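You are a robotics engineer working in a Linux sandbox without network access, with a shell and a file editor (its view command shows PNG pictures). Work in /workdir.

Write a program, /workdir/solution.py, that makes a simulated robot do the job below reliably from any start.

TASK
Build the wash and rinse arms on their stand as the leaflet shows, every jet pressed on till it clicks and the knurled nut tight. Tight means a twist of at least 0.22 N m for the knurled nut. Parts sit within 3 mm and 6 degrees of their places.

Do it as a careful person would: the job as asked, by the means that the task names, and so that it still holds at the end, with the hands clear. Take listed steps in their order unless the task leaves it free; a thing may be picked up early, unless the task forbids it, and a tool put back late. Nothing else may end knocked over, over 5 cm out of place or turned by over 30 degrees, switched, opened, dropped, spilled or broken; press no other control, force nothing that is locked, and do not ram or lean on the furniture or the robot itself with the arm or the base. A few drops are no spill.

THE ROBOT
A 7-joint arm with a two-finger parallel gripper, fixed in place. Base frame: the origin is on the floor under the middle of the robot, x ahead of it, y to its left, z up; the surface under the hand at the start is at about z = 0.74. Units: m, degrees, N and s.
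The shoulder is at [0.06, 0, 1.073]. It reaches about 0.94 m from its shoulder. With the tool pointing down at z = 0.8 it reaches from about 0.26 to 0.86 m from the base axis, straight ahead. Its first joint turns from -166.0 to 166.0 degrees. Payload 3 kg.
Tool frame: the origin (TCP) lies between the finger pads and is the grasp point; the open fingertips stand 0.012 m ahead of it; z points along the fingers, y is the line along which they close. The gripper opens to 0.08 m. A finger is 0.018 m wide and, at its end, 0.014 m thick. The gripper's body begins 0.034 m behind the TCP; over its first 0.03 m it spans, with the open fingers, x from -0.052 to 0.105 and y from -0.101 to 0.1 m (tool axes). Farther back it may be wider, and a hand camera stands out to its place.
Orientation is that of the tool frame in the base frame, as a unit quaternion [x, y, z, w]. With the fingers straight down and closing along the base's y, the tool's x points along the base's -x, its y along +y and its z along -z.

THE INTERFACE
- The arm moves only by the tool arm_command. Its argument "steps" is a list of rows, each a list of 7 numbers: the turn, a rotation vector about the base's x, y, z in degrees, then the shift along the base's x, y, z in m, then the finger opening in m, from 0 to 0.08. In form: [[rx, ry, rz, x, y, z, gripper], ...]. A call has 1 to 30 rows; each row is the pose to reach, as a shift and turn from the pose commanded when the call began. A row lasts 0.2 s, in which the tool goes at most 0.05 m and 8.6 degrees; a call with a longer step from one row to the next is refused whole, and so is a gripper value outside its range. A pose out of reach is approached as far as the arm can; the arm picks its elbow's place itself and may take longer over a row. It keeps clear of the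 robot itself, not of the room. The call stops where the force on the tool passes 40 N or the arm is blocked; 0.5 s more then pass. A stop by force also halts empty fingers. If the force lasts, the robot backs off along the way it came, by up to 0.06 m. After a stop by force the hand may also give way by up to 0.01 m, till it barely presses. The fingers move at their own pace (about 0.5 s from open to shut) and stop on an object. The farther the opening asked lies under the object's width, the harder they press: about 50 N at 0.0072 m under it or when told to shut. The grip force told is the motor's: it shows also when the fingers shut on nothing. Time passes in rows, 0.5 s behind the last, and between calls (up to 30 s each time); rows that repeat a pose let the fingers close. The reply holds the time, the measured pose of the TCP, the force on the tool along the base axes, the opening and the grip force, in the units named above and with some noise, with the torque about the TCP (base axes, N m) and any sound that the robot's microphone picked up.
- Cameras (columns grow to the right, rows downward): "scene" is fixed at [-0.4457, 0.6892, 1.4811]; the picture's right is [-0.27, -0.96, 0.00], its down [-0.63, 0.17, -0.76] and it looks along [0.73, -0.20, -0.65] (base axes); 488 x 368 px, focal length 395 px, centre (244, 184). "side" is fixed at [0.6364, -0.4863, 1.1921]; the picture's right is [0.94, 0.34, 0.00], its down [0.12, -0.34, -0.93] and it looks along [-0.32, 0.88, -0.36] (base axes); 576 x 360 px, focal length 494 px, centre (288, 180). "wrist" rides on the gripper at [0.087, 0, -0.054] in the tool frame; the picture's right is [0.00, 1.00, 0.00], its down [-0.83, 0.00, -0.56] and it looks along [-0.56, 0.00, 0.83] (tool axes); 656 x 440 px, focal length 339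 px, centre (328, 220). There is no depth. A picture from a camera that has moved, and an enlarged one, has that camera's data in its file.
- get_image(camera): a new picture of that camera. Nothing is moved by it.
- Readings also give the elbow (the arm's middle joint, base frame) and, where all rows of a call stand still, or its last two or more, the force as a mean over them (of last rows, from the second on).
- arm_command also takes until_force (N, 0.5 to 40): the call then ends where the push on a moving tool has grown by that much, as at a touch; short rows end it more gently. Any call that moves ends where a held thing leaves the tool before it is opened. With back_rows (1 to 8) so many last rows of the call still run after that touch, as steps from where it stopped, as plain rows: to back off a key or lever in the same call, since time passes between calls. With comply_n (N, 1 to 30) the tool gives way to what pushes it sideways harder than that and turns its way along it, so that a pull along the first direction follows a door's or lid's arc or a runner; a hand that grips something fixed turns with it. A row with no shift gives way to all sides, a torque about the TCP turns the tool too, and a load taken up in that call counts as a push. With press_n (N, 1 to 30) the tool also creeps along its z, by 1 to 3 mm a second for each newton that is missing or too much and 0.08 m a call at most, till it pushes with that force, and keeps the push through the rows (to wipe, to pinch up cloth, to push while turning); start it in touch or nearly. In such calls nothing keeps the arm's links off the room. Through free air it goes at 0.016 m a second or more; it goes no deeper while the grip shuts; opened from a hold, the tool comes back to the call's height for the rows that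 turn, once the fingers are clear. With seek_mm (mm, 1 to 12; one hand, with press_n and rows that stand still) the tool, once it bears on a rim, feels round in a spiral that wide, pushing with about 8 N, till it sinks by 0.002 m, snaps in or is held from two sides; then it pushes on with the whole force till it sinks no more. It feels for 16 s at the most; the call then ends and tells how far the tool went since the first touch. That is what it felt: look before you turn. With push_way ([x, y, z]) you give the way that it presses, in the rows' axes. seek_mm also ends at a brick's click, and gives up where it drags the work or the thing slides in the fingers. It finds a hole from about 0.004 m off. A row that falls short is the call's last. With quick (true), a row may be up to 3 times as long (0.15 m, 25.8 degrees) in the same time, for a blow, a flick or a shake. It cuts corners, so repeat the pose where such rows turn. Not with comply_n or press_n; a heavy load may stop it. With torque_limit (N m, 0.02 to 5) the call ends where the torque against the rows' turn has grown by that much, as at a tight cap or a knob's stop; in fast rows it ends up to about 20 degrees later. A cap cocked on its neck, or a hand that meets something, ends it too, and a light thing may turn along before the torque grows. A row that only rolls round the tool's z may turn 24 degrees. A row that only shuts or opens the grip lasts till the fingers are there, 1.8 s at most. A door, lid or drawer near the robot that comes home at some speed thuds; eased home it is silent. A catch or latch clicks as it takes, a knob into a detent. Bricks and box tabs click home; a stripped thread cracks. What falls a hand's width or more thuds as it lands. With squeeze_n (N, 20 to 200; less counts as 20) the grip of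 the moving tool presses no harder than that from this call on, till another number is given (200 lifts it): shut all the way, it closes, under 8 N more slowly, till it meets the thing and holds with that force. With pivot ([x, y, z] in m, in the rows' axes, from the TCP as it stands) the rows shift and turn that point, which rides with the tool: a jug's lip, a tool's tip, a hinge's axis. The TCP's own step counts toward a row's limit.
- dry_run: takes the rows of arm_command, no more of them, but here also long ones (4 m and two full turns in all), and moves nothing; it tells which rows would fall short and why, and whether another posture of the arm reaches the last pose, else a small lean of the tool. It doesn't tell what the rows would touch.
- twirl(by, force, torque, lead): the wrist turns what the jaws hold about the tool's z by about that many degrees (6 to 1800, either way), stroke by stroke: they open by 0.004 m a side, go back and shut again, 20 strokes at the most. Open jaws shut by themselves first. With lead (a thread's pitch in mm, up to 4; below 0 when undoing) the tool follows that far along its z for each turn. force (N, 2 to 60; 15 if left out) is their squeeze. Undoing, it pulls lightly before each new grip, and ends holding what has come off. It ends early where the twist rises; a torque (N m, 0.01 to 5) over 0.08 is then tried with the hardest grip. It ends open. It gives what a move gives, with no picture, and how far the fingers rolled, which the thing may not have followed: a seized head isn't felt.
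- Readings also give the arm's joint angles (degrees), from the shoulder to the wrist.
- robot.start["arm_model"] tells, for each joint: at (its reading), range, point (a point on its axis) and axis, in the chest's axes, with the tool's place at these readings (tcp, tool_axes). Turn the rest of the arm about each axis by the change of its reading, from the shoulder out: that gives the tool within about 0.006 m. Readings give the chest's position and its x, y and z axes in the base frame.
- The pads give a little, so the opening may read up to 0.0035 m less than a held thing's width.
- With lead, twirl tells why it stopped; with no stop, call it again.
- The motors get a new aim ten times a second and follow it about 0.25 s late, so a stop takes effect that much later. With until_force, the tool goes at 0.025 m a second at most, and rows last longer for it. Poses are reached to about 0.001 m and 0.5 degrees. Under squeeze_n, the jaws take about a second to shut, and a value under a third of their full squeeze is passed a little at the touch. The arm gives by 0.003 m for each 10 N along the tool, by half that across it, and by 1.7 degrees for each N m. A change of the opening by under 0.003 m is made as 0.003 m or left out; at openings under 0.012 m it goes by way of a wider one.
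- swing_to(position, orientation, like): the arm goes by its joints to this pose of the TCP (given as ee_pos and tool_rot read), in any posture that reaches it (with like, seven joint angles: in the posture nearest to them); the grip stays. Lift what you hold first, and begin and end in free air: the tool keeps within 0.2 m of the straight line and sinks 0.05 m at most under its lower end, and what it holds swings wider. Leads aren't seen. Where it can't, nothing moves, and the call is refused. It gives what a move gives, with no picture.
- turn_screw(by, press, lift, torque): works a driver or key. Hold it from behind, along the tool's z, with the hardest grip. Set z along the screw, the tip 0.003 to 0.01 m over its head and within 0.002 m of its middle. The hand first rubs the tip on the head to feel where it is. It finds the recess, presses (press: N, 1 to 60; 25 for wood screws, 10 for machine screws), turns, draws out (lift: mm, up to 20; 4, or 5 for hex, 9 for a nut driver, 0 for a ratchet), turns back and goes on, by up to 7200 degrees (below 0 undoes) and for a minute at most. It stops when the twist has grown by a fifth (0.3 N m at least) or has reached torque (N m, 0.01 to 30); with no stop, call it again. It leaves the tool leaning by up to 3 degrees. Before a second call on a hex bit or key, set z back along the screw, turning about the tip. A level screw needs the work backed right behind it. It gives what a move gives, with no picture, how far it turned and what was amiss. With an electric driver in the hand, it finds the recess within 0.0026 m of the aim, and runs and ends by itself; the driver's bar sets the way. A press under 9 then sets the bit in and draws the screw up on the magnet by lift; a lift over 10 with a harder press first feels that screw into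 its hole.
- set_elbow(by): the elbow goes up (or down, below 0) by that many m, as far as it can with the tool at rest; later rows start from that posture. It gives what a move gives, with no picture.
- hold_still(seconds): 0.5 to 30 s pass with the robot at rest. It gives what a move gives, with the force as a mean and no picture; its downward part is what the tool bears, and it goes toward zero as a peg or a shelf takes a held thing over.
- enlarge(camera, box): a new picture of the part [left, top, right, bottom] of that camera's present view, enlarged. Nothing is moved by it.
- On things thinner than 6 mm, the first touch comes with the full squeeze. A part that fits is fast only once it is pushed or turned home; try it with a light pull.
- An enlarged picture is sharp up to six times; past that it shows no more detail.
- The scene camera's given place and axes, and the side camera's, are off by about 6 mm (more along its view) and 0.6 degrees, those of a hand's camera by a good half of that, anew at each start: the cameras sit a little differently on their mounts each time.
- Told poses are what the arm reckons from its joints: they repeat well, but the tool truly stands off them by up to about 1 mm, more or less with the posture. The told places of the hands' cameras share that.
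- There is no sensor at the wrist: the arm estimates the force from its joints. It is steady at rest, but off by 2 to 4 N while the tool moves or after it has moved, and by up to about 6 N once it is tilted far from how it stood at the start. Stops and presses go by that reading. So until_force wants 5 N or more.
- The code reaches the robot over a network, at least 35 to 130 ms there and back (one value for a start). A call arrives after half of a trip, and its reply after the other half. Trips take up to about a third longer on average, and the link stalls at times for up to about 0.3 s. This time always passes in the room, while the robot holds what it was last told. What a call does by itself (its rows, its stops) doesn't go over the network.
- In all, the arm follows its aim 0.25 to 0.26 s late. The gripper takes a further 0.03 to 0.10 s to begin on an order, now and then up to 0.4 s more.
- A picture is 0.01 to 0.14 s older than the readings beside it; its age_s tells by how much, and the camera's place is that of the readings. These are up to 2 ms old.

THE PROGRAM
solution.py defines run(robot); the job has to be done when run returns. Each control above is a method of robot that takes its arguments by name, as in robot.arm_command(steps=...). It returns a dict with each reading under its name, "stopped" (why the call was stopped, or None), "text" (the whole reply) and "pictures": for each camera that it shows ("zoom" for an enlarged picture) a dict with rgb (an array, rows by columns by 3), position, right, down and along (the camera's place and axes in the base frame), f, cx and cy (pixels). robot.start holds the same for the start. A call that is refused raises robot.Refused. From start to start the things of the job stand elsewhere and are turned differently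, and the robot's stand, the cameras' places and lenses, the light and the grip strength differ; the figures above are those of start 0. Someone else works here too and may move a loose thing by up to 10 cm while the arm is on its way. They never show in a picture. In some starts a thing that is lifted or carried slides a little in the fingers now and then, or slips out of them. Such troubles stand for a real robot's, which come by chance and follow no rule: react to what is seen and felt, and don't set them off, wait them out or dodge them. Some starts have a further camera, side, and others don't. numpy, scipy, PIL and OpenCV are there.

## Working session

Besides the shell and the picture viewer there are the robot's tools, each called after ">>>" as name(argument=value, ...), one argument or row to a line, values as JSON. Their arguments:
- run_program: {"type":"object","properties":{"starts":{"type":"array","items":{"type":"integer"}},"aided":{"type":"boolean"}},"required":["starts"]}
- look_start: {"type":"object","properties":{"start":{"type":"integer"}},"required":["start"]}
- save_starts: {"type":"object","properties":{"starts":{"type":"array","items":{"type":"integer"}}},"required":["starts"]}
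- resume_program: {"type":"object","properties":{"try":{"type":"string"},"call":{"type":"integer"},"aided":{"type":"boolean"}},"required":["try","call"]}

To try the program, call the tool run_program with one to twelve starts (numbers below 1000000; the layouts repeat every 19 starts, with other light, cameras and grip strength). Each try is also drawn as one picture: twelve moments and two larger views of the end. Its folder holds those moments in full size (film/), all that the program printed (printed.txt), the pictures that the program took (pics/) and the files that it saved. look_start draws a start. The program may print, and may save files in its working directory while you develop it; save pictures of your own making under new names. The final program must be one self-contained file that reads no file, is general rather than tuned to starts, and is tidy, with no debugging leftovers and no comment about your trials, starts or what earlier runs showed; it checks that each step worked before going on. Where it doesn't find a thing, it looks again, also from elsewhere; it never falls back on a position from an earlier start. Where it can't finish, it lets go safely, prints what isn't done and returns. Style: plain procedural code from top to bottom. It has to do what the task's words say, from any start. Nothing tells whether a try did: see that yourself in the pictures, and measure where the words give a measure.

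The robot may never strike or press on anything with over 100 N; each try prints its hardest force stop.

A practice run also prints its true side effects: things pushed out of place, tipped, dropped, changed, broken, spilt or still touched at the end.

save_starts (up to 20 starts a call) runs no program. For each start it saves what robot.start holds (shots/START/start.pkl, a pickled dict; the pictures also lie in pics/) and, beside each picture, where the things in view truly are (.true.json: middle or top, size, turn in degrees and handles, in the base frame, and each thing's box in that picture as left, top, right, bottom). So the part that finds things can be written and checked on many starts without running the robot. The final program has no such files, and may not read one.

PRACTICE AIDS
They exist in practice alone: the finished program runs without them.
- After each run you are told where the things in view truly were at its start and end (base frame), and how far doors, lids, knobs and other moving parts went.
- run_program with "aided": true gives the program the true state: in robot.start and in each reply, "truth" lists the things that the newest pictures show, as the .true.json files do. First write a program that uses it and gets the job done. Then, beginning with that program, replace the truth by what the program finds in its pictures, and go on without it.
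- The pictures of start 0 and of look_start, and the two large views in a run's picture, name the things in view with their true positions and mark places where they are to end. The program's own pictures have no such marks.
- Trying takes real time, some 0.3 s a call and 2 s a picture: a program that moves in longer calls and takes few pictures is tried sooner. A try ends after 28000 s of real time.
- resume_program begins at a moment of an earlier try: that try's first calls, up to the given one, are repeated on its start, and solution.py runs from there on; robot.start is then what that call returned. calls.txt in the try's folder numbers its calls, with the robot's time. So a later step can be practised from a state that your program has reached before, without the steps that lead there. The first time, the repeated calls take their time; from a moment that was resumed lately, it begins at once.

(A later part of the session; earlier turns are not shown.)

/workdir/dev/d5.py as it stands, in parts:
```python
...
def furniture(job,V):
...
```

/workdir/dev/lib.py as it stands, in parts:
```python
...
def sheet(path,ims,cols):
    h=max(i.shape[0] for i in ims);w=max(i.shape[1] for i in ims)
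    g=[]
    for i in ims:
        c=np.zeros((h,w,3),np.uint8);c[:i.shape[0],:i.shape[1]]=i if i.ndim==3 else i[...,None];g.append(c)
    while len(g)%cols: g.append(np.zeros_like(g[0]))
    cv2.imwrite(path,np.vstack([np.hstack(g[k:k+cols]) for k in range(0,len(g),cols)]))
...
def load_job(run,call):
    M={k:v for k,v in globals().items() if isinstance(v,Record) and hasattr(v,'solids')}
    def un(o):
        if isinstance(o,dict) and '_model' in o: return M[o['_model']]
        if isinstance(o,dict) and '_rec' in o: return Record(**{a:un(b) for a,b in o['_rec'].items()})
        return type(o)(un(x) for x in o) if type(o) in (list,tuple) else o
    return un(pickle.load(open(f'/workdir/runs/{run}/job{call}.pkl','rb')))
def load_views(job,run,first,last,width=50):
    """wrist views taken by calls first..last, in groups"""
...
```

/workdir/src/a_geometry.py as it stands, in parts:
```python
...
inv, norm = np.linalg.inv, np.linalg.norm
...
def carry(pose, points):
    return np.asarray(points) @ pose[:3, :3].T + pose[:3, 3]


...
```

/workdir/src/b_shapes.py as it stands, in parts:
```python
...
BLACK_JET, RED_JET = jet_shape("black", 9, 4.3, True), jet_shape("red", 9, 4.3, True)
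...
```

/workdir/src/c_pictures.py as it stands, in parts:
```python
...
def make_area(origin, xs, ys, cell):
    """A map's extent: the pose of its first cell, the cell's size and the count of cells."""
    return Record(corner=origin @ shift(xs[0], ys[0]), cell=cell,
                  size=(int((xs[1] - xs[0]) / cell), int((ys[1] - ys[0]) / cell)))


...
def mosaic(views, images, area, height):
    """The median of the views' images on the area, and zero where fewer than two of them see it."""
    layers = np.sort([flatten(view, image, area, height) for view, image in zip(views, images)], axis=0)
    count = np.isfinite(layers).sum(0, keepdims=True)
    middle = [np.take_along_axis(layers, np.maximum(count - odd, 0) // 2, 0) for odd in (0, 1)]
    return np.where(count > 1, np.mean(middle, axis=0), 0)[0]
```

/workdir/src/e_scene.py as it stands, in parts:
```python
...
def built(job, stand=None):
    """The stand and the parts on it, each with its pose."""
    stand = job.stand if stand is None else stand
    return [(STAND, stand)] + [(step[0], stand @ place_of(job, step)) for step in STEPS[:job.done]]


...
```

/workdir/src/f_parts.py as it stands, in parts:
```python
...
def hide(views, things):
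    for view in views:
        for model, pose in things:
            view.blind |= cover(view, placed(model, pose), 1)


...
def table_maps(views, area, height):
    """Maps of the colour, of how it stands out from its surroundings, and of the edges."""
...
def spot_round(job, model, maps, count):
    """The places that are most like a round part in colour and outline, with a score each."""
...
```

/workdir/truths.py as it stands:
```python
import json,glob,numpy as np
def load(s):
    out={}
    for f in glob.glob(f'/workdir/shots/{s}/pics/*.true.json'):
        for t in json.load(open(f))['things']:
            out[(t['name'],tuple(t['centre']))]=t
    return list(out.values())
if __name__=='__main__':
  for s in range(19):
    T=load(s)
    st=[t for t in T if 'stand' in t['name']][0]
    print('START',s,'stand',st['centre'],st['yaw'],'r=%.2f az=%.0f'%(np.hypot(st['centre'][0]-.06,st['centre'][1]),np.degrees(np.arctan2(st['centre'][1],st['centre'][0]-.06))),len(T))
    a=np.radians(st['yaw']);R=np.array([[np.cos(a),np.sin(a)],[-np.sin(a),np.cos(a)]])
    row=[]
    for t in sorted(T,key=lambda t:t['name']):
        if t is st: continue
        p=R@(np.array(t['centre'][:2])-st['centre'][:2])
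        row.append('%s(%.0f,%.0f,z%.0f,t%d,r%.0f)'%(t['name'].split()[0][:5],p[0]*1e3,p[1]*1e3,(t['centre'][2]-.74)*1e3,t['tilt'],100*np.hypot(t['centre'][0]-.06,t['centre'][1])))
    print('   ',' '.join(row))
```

View /workdir/runs/028_start28/film.png

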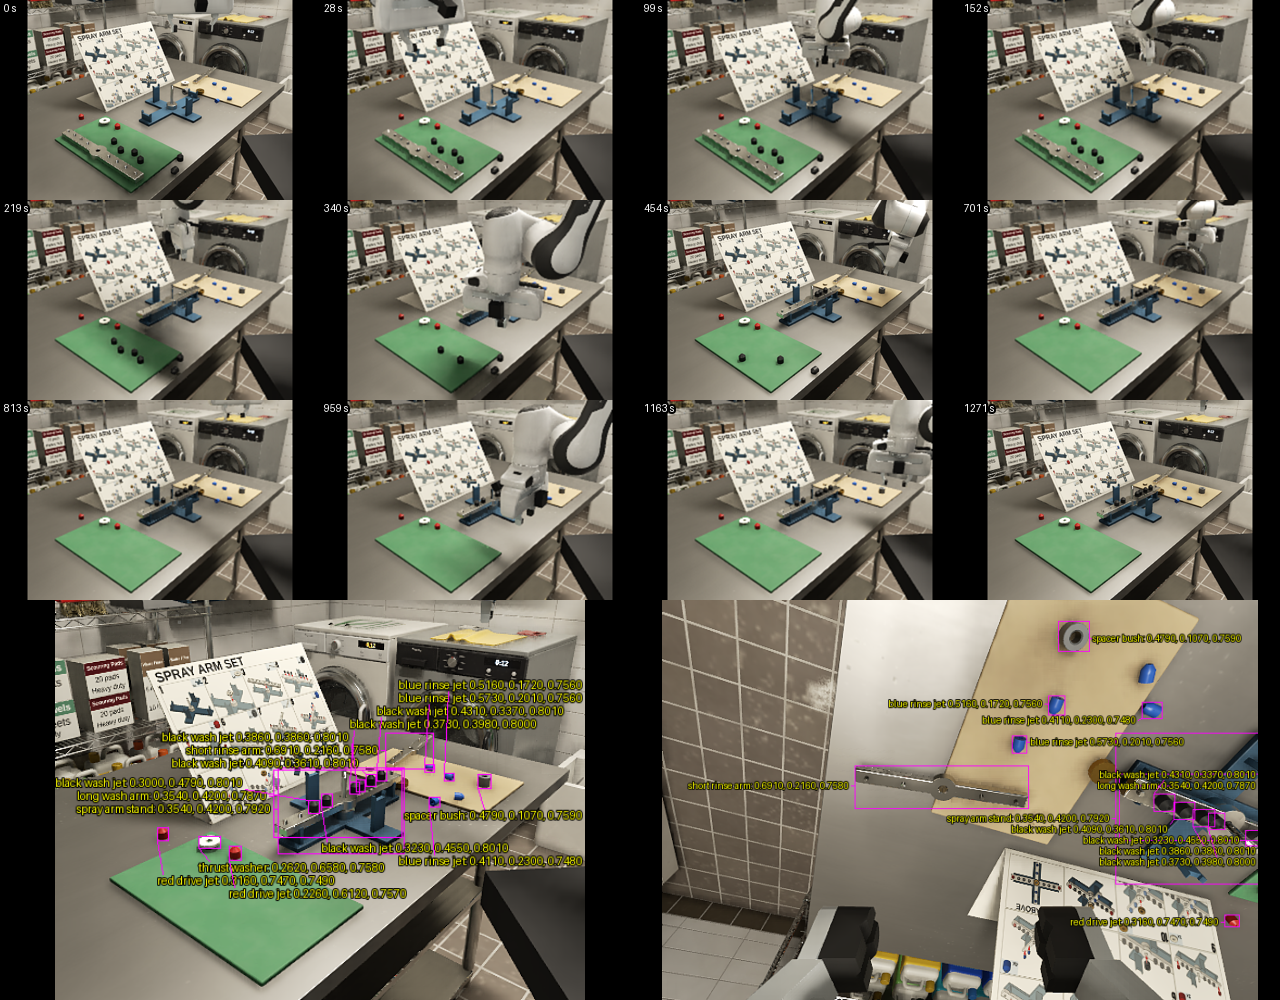

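```bash
cd /workdir && python3 - <<'P'
import glob,re,numpy as np
rows=[]
for f in sorted(glob.glob('runs/02[0-8]_*/log.txt')):
    L=open(f).read().split('\n'); last=None
    for i,l in enumerate(L):
        if ' match ' in l: m=l
        if 'grasp cost' in l: last=(l,m)
        if last and ('picked' in l or 'missed' in l or 'met something' in l):
            g,mm=last; v=[np.array(x.split(),float) for x in re.findall(r'\[(.*?)\]',g)]
            cost=float(re.search(r'cost (\d+)',g).group(1)); name=mm.split()[3]; ln=int(re.search(r'lean (\d+)',mm).group(1))
            w=re.search(r' w ([\d.]+)',l); force=any('40 N' in x for x in L[i-2:i])
            rows.append((name,ln,cost,v[0][1],v[0][2],v[1][0],v[1][2],'ok' if 'picked' in l else 'MISS' if 'missed' in l else 'MET',w and w.group(1),force,f[5:16],l.split()[0])); last=None
print(len(rows))
for r in rows:
    if r[7]!='ok' or r[9] or r[6]>12.6 or abs(r[4])>12 : print(*r)
print('ends',[(r[0],r[7],r[8]) for r in rows if 350<=r[2]<400 and r[1]>80 and r[1]<100])
P
```

```text
684
nut 30 52.0 -2.3 21.0 1.4 15.2 ok 32.2 False 020_start10 725
blue 90 166.0 -33.8 -18.1 7.6 13.0 ok 13.4 False 020_start13 450
blue 90 191.0 -19.2 15.9 10.1 11.6 ok 13.4 False 020_start13 506
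blue 91 185.0 34.3 -18.2 -7.7 13.0 ok 13.9 False 020_start3/ 546
blue 90 182.0 43.3 20.8 -8.5 11.6 ok 13.9 False 023_start0/ 574
blue 89 146.0 -18.7 15.9 4.4 10.8 ok 14.0 False 023_start0/ 695
blue 90 170.0 -33.9 -18.2 7.7 13.1 ok 13.5 False 023_start0/ 752
black 132 251.0 -1.0 -21.8 -0.2 16.1 ok 16.8 False 023_start16 117
blue 90 353.0 -35.3 0.0 5.5 10.0 MET None False 023_start16 692
bush 23 14.0 15.8 16.4 -0.4 9.5 ok 25.0 False 023_start4/ 441
blue 90 161.0 -33.8 -18.2 7.4 12.7 ok 14.0 False 027_start1/ 726
blue 90 195.0 -24.1 16.5 6.2 13.5 ok 14.0 False 027_start1/ 781
black 91 173.0 -20.3 16.0 7.8 12.2 ok 16.3 False 027_start12 278
blue 90 188.0 -23.9 16.5 8.3 12.2 ok 13.7 False 027_start12 777
long 15 15.0 0.2 -14.5 39.8 9.0 ok 31.7 False 027_start14 125
black 132 228.0 3.0 -0.0 -0.3 9.5 MET None False 027_start14 343
blue 91 188.0 -20.2 -16.0 8.1 13.0 ok 13.9 False 027_start14 793
black 90 689.0 39.5 -0.0 -1.6 14.2 ok 16.5 False 027_start17 215
black 91 241.0 34.2 -0.0 -0.2 13.2 ok 16.6 False 027_start2/ 142
blue 91 176.0 -24.8 -16.6 8.5 12.4 ok 13.8 False 027_start2/ 558
nut 31 53.0 2.0 14.7 0.7 16.2 ok 32.6 False 027_start29 827
blue 90 187.0 33.9 -18.2 -7.7 13.1 ok 13.9 False 027_start3/ 532
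blue 90 149.0 55.1 0.0 -4.5 13.0 ok 14.0 False 027_start3/ 635
black 132 230.0 3.4 -0.0 2.0 12.7 ok 16.5 False 027_start5/ 201
blue 125 232.0 9.9 0.0 1.3 14.6 ok 14.4 False 027_start5/ 915
red 0 72.0 -24.9 -0.4 -2.3 14.4 ok 15.8 False 027_start6/ 479
blue 91 179.0 -24.6 -16.5 8.5 12.5 ok 13.9 False 027_start6/ 660
blue 91 183.0 -20.5 -0.0 2.9 13.8 ok 13.3 False 027_start7/ 617
blue 90 171.0 -29.2 -17.2 6.9 13.2 ok 14.1 False 027_start7/ 792
black 132 229.0 3.0 -0.0 2.0 12.7 ok 16.5 False 027_start8/ 154
red 0 135.0 39.9 0.4 -7.6 12.7 ok 15.9 False 027_start8/ 471
blue 91 268.0 1.2 0.0 -3.2 13.4 ok 13.9 False 027_start8/ 715
blue 90 292.0 -9.3 15.2 -2.0 14.1 MISS None False 028_start17 897
blue 90 738.0 42.7 -20.6 -4.5 16.5 ok 13.8 False 028_start17 933
black 180 252.0 -29.9 0.1 6.2 13.3 ok 16.5 False 028_start18 501
black 132 672.0 3.4 0.0 2.0 13.1 ok 16.7 False 028_start20 181
red 132 726.0 9.9 -22.3 -1.3 16.2 ok 16.5 False 028_start22 884
blue 90 203.0 34.0 -18.2 -7.7 13.1 ok 13.8 False 028_start22 1106
blue 90 175.0 -20.4 0.0 2.9 13.7 ok 12.9 True 028_start26 605
blue 90 397.0 -28.8 -17.2 6.7 13.0 ok 13.9 False 028_start26 854
blue 91 280.0 -23.1 16.3 2.8 15.1 MISS None True 028_start26 915
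blue 91 729.0 42.2 -20.4 -4.6 16.7 ok 12.7 False 028_start26 1071
bush 90 150.0 38.3 -19.3 -4.1 12.9 ok 24.1 False 028_start28 88
black 0 369.0 -32.9 0.1 -1.1 13.5 ok 33.3 False 028_start31 267
black 0 429.0 -33.2 0.3 -1.1 13.5 ok 33.2 False 028_start31 390
black 0 446.0 -32.3 1.4 -1.2 13.4 ok 33.2 False 028_start31 490
long 15 15.0 0.0 -14.8 39.8 9.4 ok 31.6 False 028_start33 125
black 132 671.0 3.2 -0.0 2.0 12.7 ok 16.4 False 028_start33 392
ends [('blue', 'MET', None), ('blue', 'ok', '14.3'), ('black', 'ok', '16.7'), ('blue', 'ok', '14.4'), ('blue', 'ok', '14.6'), ('black', 'ok', '17.0'), ('red', 'ok', '16.8'), ('red', 'ok', '17.1'), ('red', 'ok', '16.5'), ('blue', 'ok', '14.4'), ('blue', 'ok', '14.4'), ('blue', 'ok', '14.3'), ('blue', 'ok', '14.2'), ('blue', 'ok', '13.9'), ('blue', 'ok', '14.3'), ('black', 'ok', '16.7')]
```

```bash
cd /workdir && grep -e survey -e STEP runs/028_start28/log.txt | tail -9 | cut -c1-50;  grep -e survey -e STEP runs/028_start33/log.txt | tail -7 | cut -c1-50; grep -o "bla([^)]*)" runs/028_start33/log.txt | tail -12 | tr '\n' ' '; cat > dev/p2.py <<'P'
from lib import *
ims=[]
for run,call,truth in (('028_start28',int(sys.argv[1]),(373,398,800)),('028_start33',int(sys.argv[2]),(346,492,761))):
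    job=load_job(run,call)
    G=load_views(job,run,call-19,call); views=[g[0] for g in G][-9:]
    print(run,len(views),carry(inv(job.stand),truth))
    hide(views,job.furniture[:1]+[t for t in built(job)[1:] if t[0].family!='arm'])
    area=make_area(job.stand,(-210,210),(-170,170),2)
    for h in (21,60):
        maps=table_maps(views,area,h)
        print(h,[('%.3f'%s,carry(inv(job.stand),p)[:2].round()) for s,p in spot_round(job,BLACK_JET,maps,5)])
        ims.append(cv2.resize(np.nan_to_num(mosaic(views,[v.rgb for v in views],area,h)).astype(np.uint8)[::-1,:,::-1],None,fx=2.5,fy=2.5))
sheet('/workdir/tmp/p1.jpg',ims,2)
P
```

```text
682  1030 STEP 8 black jet [-113.     0.    17.5]
702  1060 survey sho(378,109|0.67) red(-228,36|0.7
702  1060 STEP 8 black jet [-113.     0.    17.5]
739  1128 survey sho(378,109|0.72) red(-264,190|0.
739  1128 STEP 8 black jet [-113.     0.    17.5]
786  1210 survey sho(379,109|0.68) red(-228,36|0.6
786  1210 STEP 8 black jet [-113.     0.    17.5]
818  1265 survey sho(379,109|0.68) red(-228,36|0.6
818  1265 STEP 8 black jet [-113.     0.    17.5]
673  1024 STEP 8 black jet [-113.     0.    17.5]
691  1053 survey sho(374,78|0.66) red(-228,22|0.85
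691  1053 STEP 8 black jet [-113.     0.    17.5]
717  1090 survey sho(376,81|0.63) red(-304,84|0.86
717  1090 STEP 8 black jet [-113.     0.    17.5]
751  1150 survey sho(373,78|0.69) red(-228,21|0.69
751  1150 STEP 8 black jet [-113.     0.    17.5]
bla(-336,-84|0.66) bla(-286,-224|0.55) bla(-6,-306|0.04) bla(-286,-224|0.53) bla(248,170|0.02) bla(584,51|0.02) bla(252,186|0.03) bla(-282,-268|0.01) bla(-170,-0|0.02) bla(-86,-240|0.03) bla(42,-246|0.02) bla(580,84|0.01) 
```

```bash
cd /workdir/dev && python3 p2.py 702 691
```

```text
028_start28 9 [29.25 -0.69 60.46]
21 [('0.021', array([-142.,  -18.])), ('0.013', array([28., 18.])), ('0.012', array([-24.,  -8.])), ('0.011', array([126., -14.])), ('0.011', array([-116.,  -12.]))]
60 [('0.028', array([26., -8.])), ('0.013', array([ 72., -58.])), ('0.007', array([ 0., 78.])), ('0.005', array([ 130., -156.])), ('0.004', array([-62., -58.]))]
028_start33 9 [-102.21   -8.27   21.25]
21 [('0.015', array([142., -18.])), ('0.014', array([-140.,  -16.])), ('0.010', array([ 2., 80.])), ('0.008', array([-106.,  -14.])), ('0.007', array([-174.,   -2.]))]
60 [('0.020', array([156., -32.])), ('0.008', array([ 2., 78.])), ('0.007', array([-178.,  -18.])), ('0.005', array([34., 54.])), ('0.004', array([-152.,  -34.]))]
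```

View /workdir/tmp/p1.jpg

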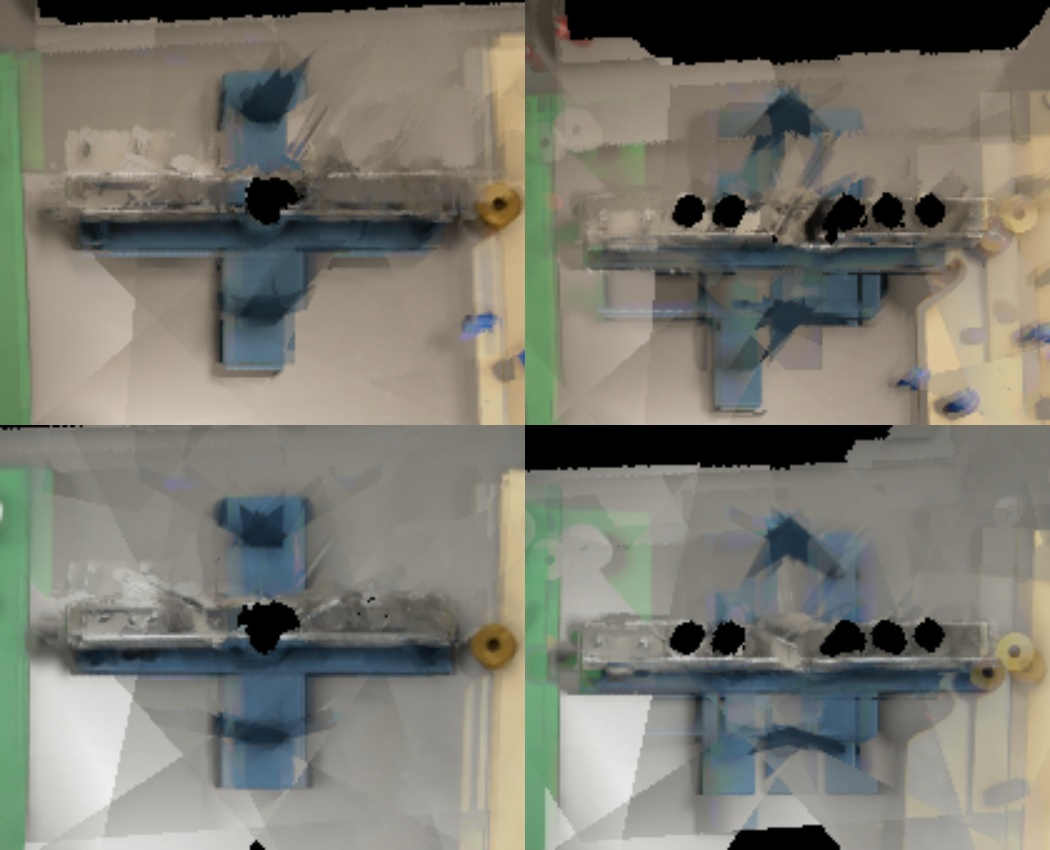

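```bash
cd /workdir && grep -B5 "463.*DROP" runs/028_start20/log.txt | cut -c1-150; grep -B4 -e "407.*DROP" -e "850.*DROP" runs/028_start22/log.txt | cut -c1-150; grep -h -B2 "left the tool" runs/028_start17/log.txt runs/020_start3/log.txt | cut -c1-150; python3 - <<'P'
import glob
n=h=0
for f in sorted(glob.glob('/workdir/runs/02[78]_*/log.txt')):
    held=False
    for l in open(f):
        if 'picked' in l: held=True; n+=1
        if 'release' in l or 'SETBACK' in l: held=False
        if ' swing ' in l and held: h+=1; print(f[14:25],l.rstrip()[:120])
print(n,h)
P
```

```text
452   611  grasp cost 227 [-58.6  16.4  -0. ] [-2.8  0.   8.8] open 34 False  7 cpu 0.2
460   621  picked sc 0.90 [ 0.1 -0.3 -0.  -0.  -0.  -0. ] w 16.5
462   621  grip 0.82/0.83 [-0.1 -0.  -0.1  0.1 -0.1  0.3] d026
462   621  set down [-352.9    7.4   24.2] [-58.6 -23.   -0. ] lean 92 cpu 0.1
463   621    < arm_command thud, thud  z339.2 [1.3, -1.1, -0.9] 
463   624 DROP black jet [-408.4  -24.6  340.2]
398   552  match black jet 2 False 0.77+0.23 [262.4   8.3  18. ] lean 1 
398   552  grasp cost 3 [-110.3    0.1   -0.5] [0.  0.  4.4] open 34 True  6 cpu 0.2
406   562  picked sc 0.71 [-0.3 -0.1 -0.1 -0.2 -0.  -0. ] w 17.1
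407   562    < arm_command thud  z256.4 [-1.3, 1.5, -1.9] 
407   564 DROP black jet [253.8 -12.2 257.6]
--
838  1209  grasp cost 3 [-46.3  -0.2  -0.1] [0.  0.  4.5] open 34 True  9 cpu 0.2
846  1219  picked sc 0.89 [-0.2  0.1 -0.   0.1  0.   0. ] w 16.5
849  1228   swing True [ 34.   1.  41. 116.  -1.  63. -59.] to [ 59.  11.   5. 104.  -1.  66. 104.]
850  1228    < arm_command thud, thud  z222.7 [0.2, 1.0, 0.0] 
850  1229 DROP red jet [-154.1   16.   222.9]
107   161  grasp cost 8 [-101.2   -0.7    0.7] [-0. -0.  6.] open 52 True  0 cpu 0.3
115   171  picked sc 0.76 [-0.2 -0.1  0.1  0.2  0.2  0. ] w 34.8
116   171    < arm_command thud row 4: the held thing left the tool z136.4 [0.3, -0.4, 1.4] 
--
 79    96  match long arm 2 False 0.56+0.56 [-358.    -3.    17.1] lean 1 
 79    96  grasp cost 6 [44.9  0.   1. ] [39.9  0.   7.5] open 47 True cpu 0.1
 87   106    < arm_command  row 5: the held thing left the tool; the commanded pose is now the mea z54.8 [-0.2, -0.2, -0.2] 
027_start1/ 523   735   swing True [  3.   2.  68. 116.  -2.  63. -59.] to [ 50.  10.   4. 104.  -1.  66.  90.]
027_start12 451   646   swing True [ 48.   1.  46. 116.  -1.  63.  34.] to [ 83.  10.   3. 104.  -0.  66.  89.]
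027_start14 269   385   swing True [ -2.  17.  90. 116. -19.  66. -40.] to [ 53.  10.   1. 104.  -0.  66.  98.]
027_start14 308   439   swing True [ 27.   2.  58. 116.  -2.  63. -61.] to [ 55.  10.   2. 104.  -0.  66. 102.]
027_start14 534   769   swing True [  38.    1.   37.  116.   -1.   63. -106.] to [ 61.  10.   3. 104.  -1.  66. 103.]
027_start14 698   992   swing True [ -2.   1.  19. 116.  -0.  63. -21.] to [ 19.  10.   1. 104.   0.  66. -19.]
027_start17 114   161   swing True [ 38.   1.  11. 116.  -0.  63.   1.] to [ 48. -33.   1. 144.   1.  77.   0.]
027_start17 478   706   swing True [  -8.   24.   92.  115.  -26.   68. -100.] to [ 50.  10.   3. 104.  -1.  66. 102.]
027_start17 554   817   swing True [ 38.   1.  55. 116.  -1.  63. -45.] to [ 51.  10.   6. 104.  -1.  66. 105.]
027_start18 387   571   swing True [ -2.  15.  89. 116. -17.  65. -48.] to [ 42.  10.   1. 104.  -0.  66.  96.]
027_start18 807  1212   swing True [  10.    2.   54.  116.   -1.   63. -145.] to [ 46.  10.   4. 104.  -1.  65. 102.]
027_start18 883  1314   swing True [  5.   3.  73. 116.  -3.  63. -58.] to [ 48.  11.   6. 104.  -1.  66. 106.]
027_start2/ 299   414   swing True [ 25.   2.  63. 116.  -2.  63. -63.] to [ 57.  10.   4. 104.  -1.  66. 103.]
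027_start2/ 338   468   swing True [  13.   10.   86.  116.  -11.   64. -120.] to [ 62.  10.   3. 104.  -0.  66. 106.]
027_start2/ 379   523   swing True [ 43.   2.  53. 116.  -2.  63. -52.] to [ 63.  10.   5. 104.  -1.  66. 104.]
027_start2/ 457   623   swing True [ 13.   2.  60. 116.  -1.  63. -62.] to [ 65.  10.   6. 104.  -1.  66. 102.]
027_start29 302   441   swing True [ 27.   2.  53. 116.  -1.  63. -60.] to [ 50.  10.   4. 104.  -1.  66. 103.]
027_start29 343   497   swing True [ 20.   1.  53. 116.  -1.  63. -61.] to [ 53.  10.   4. 104.  -1.  66. 105.]
027_start29 383   552   swing True [ 26.   2.  57. 116.  -2.  63. -56.] to [ 54.  10.   5. 104.  -1.  66. 103.]
027_start29 462   660   swing True [  8.   2.  70. 116.  -2.  63. -47.] to [ 59.  10.   4. 104.  -1.  66.  81.]
027_start3/ 278   373   swing True [-10.  12.  87. 116. -13.  64. -46.] to [ 50.  10.   4. 104.  -1.  66.  99.]
027_start3/ 318   427   swing True [ 14.   2.  64. 116.  -2.  63. -92.] to [ 57.  10.   1. 104.  -0.  66. 102.]
027_start3/ 358   480   swing True [ 29.   1.  50. 116.  -1.  63. -50.] to [ 60.  10.   0. 104.  -0.  66. 105.]
027_start3/ 434   578   swing True [ 32.   1.  37. 116.  -1.  63.   8.] to [ 62.  10.   2. 104.  -0.  66.  94.]
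027_start5/ 468   652   swing True [ -0.  21.  91. 115. -23.  67. -91.] to [ 60.  10.   1. 104.   0.  66. 106.]
027_start5/ 508   704   swing True [ 28.   1.  52. 116.  -1.  63. -54.] to [ 61.  10.   4. 104.  -1.  66. 105.]
027_start5/ 585   804   swing True [ 24.   1.  48. 116.  -1.  63. -26.] to [ 64.  10.   3. 104.  -1.  66.  64.]
027_start5/ 1027  1387   swing True [-69.   4.  77. 116.  -4.  63. -36.] to [ 51.  10.   2. 104.  -0.  66.  -0.]
027_start6/ 225   336   swing True [-29.   2.  68. 116.  -2.  63. -39.] to [ 38.  10.   1. 104.  -0.  66. -40.]
027_start6/ 320   476   swing True [  2.   1.  37. 116.  -1.  63. -55.] to [ 16.  10.   4. 104.  -1.  66. 102.]
027_start6/ 400   594   swing True [ -41.    8.   85.  116.   -9.   63. -156.] to [ 22.  10.   1. 104.  -0.  66. 104.]
027_start6/ 441   651   swing True [ -0.   1.  46. 116.  -1.  63. -50.] to [ 23.  10.   3. 104.  -1.  66. 102.]
027_start7/ 339   512   swing True [-45.   1.  34. 116.  -1.  63. -63.] to [-33.  10.  -2. 104.   0.  66. 100.]
027_start7/ 378   566   swing True [-57.   1.  48. 116.  -1.  63. -51.] to [-34.  10.   2. 104.  -0.  66. 103.]
027_start7/ 418   622   swing True [-51.   1.  45. 116.  -1.  63. -44.] to [-29.  10.   0. 104.  -0.  66. 105.]
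027_start8/ 311   452   swing True [-28.   2.  65. 116.  -2.  63. -54.] to [ 15.  10.   3. 104.  -1.  66. 104.]
027_start8/ 352   510   swing True [ -7.   2.  55. 116.  -2.  63. -59.] to [ 21.  10.   0. 104.   0.  66. 106.]
027_start8/ 393   566   swing True [ -2.   2.  52. 116.  -2.  63. -46.] to [ 22.  10.   2. 104.  -0.  66. 105.]
027_start8/ 496   720   swing True [  -5.    1.   42.  116.   -1.   63. -104.] to [ 23.  10.   4. 104.  -1.  66. 103.]
028_start17 464   680   swing True [ 52.   1.  41. 116.  -0.  63. -38.] to [ 53.  10.   3. 104.  -0.  66. 104.]
028_start17 503   733   swing True [ 28.   2.  53. 116.  -1.  63. -50.] to [ 56.  10.   4. 104.  -1.  66. 102.]
028_start17 621   905   swing True [ -21.   19.   90.  116.  -20.   66. -144.] to [ 60.  10.   4. 104.  -1.  66. 106.]
028_start18 787  1122   swing True [ 30.   2.  48. 116.  -2.  63. -61.] to [ 49.  10.   5. 104.  -1.  66. 106.]
028_start22 370   517   swing True [ 10.   2.  64. 116.  -2.  63. -41.] to [ 51.  10.   3. 104.  -1.  66.  99.]
028_start22 445   626   swing True [ 10.   2.  70. 116.  -2.  63. -53.] to [ 56.  10.   2. 104.  -0.  66. 102.]
028_start22 485   682   swing True [  6.   1.  16. 116.  -0.  63. -51.] to [ 59.  10.   2. 104.  -0.  66. 105.]
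028_start22 849  1228   swing True [ 34.   1.  41. 116.  -1.  63. -59.] to [ 59.  11.   5. 104.  -1.  66. 104.]
028_start22 970  1411   swing True [ -7.   4.  77. 116.  -4.  63. -48.] to [ 61.  10.   3. 104.  -1.  66. 104.]
028_start31 270   392   swing True [ 11.   2.  59. 116.  -2.  63. -32.] to [ 68.  10.   3. 104.  -0.  66.  13.]
028_start31 393   574   swing True [ 33.   1.  37. 116.  -1.  63. -33.] to [ 69.  10.   2. 104.  -0.  66.  17.]
028_start33 316   438   swing True [ 25.   2.  60. 116.  -2.  63. -62.] to [ 48.  10.   6. 104.  -1.  66.  99.]
028_start33 435   614   swing True [ 52.   1.  33. 116.  -0.  63. -49.] to [ 56.  10.   1. 104.  -0.  66. 102.]
456 52
```

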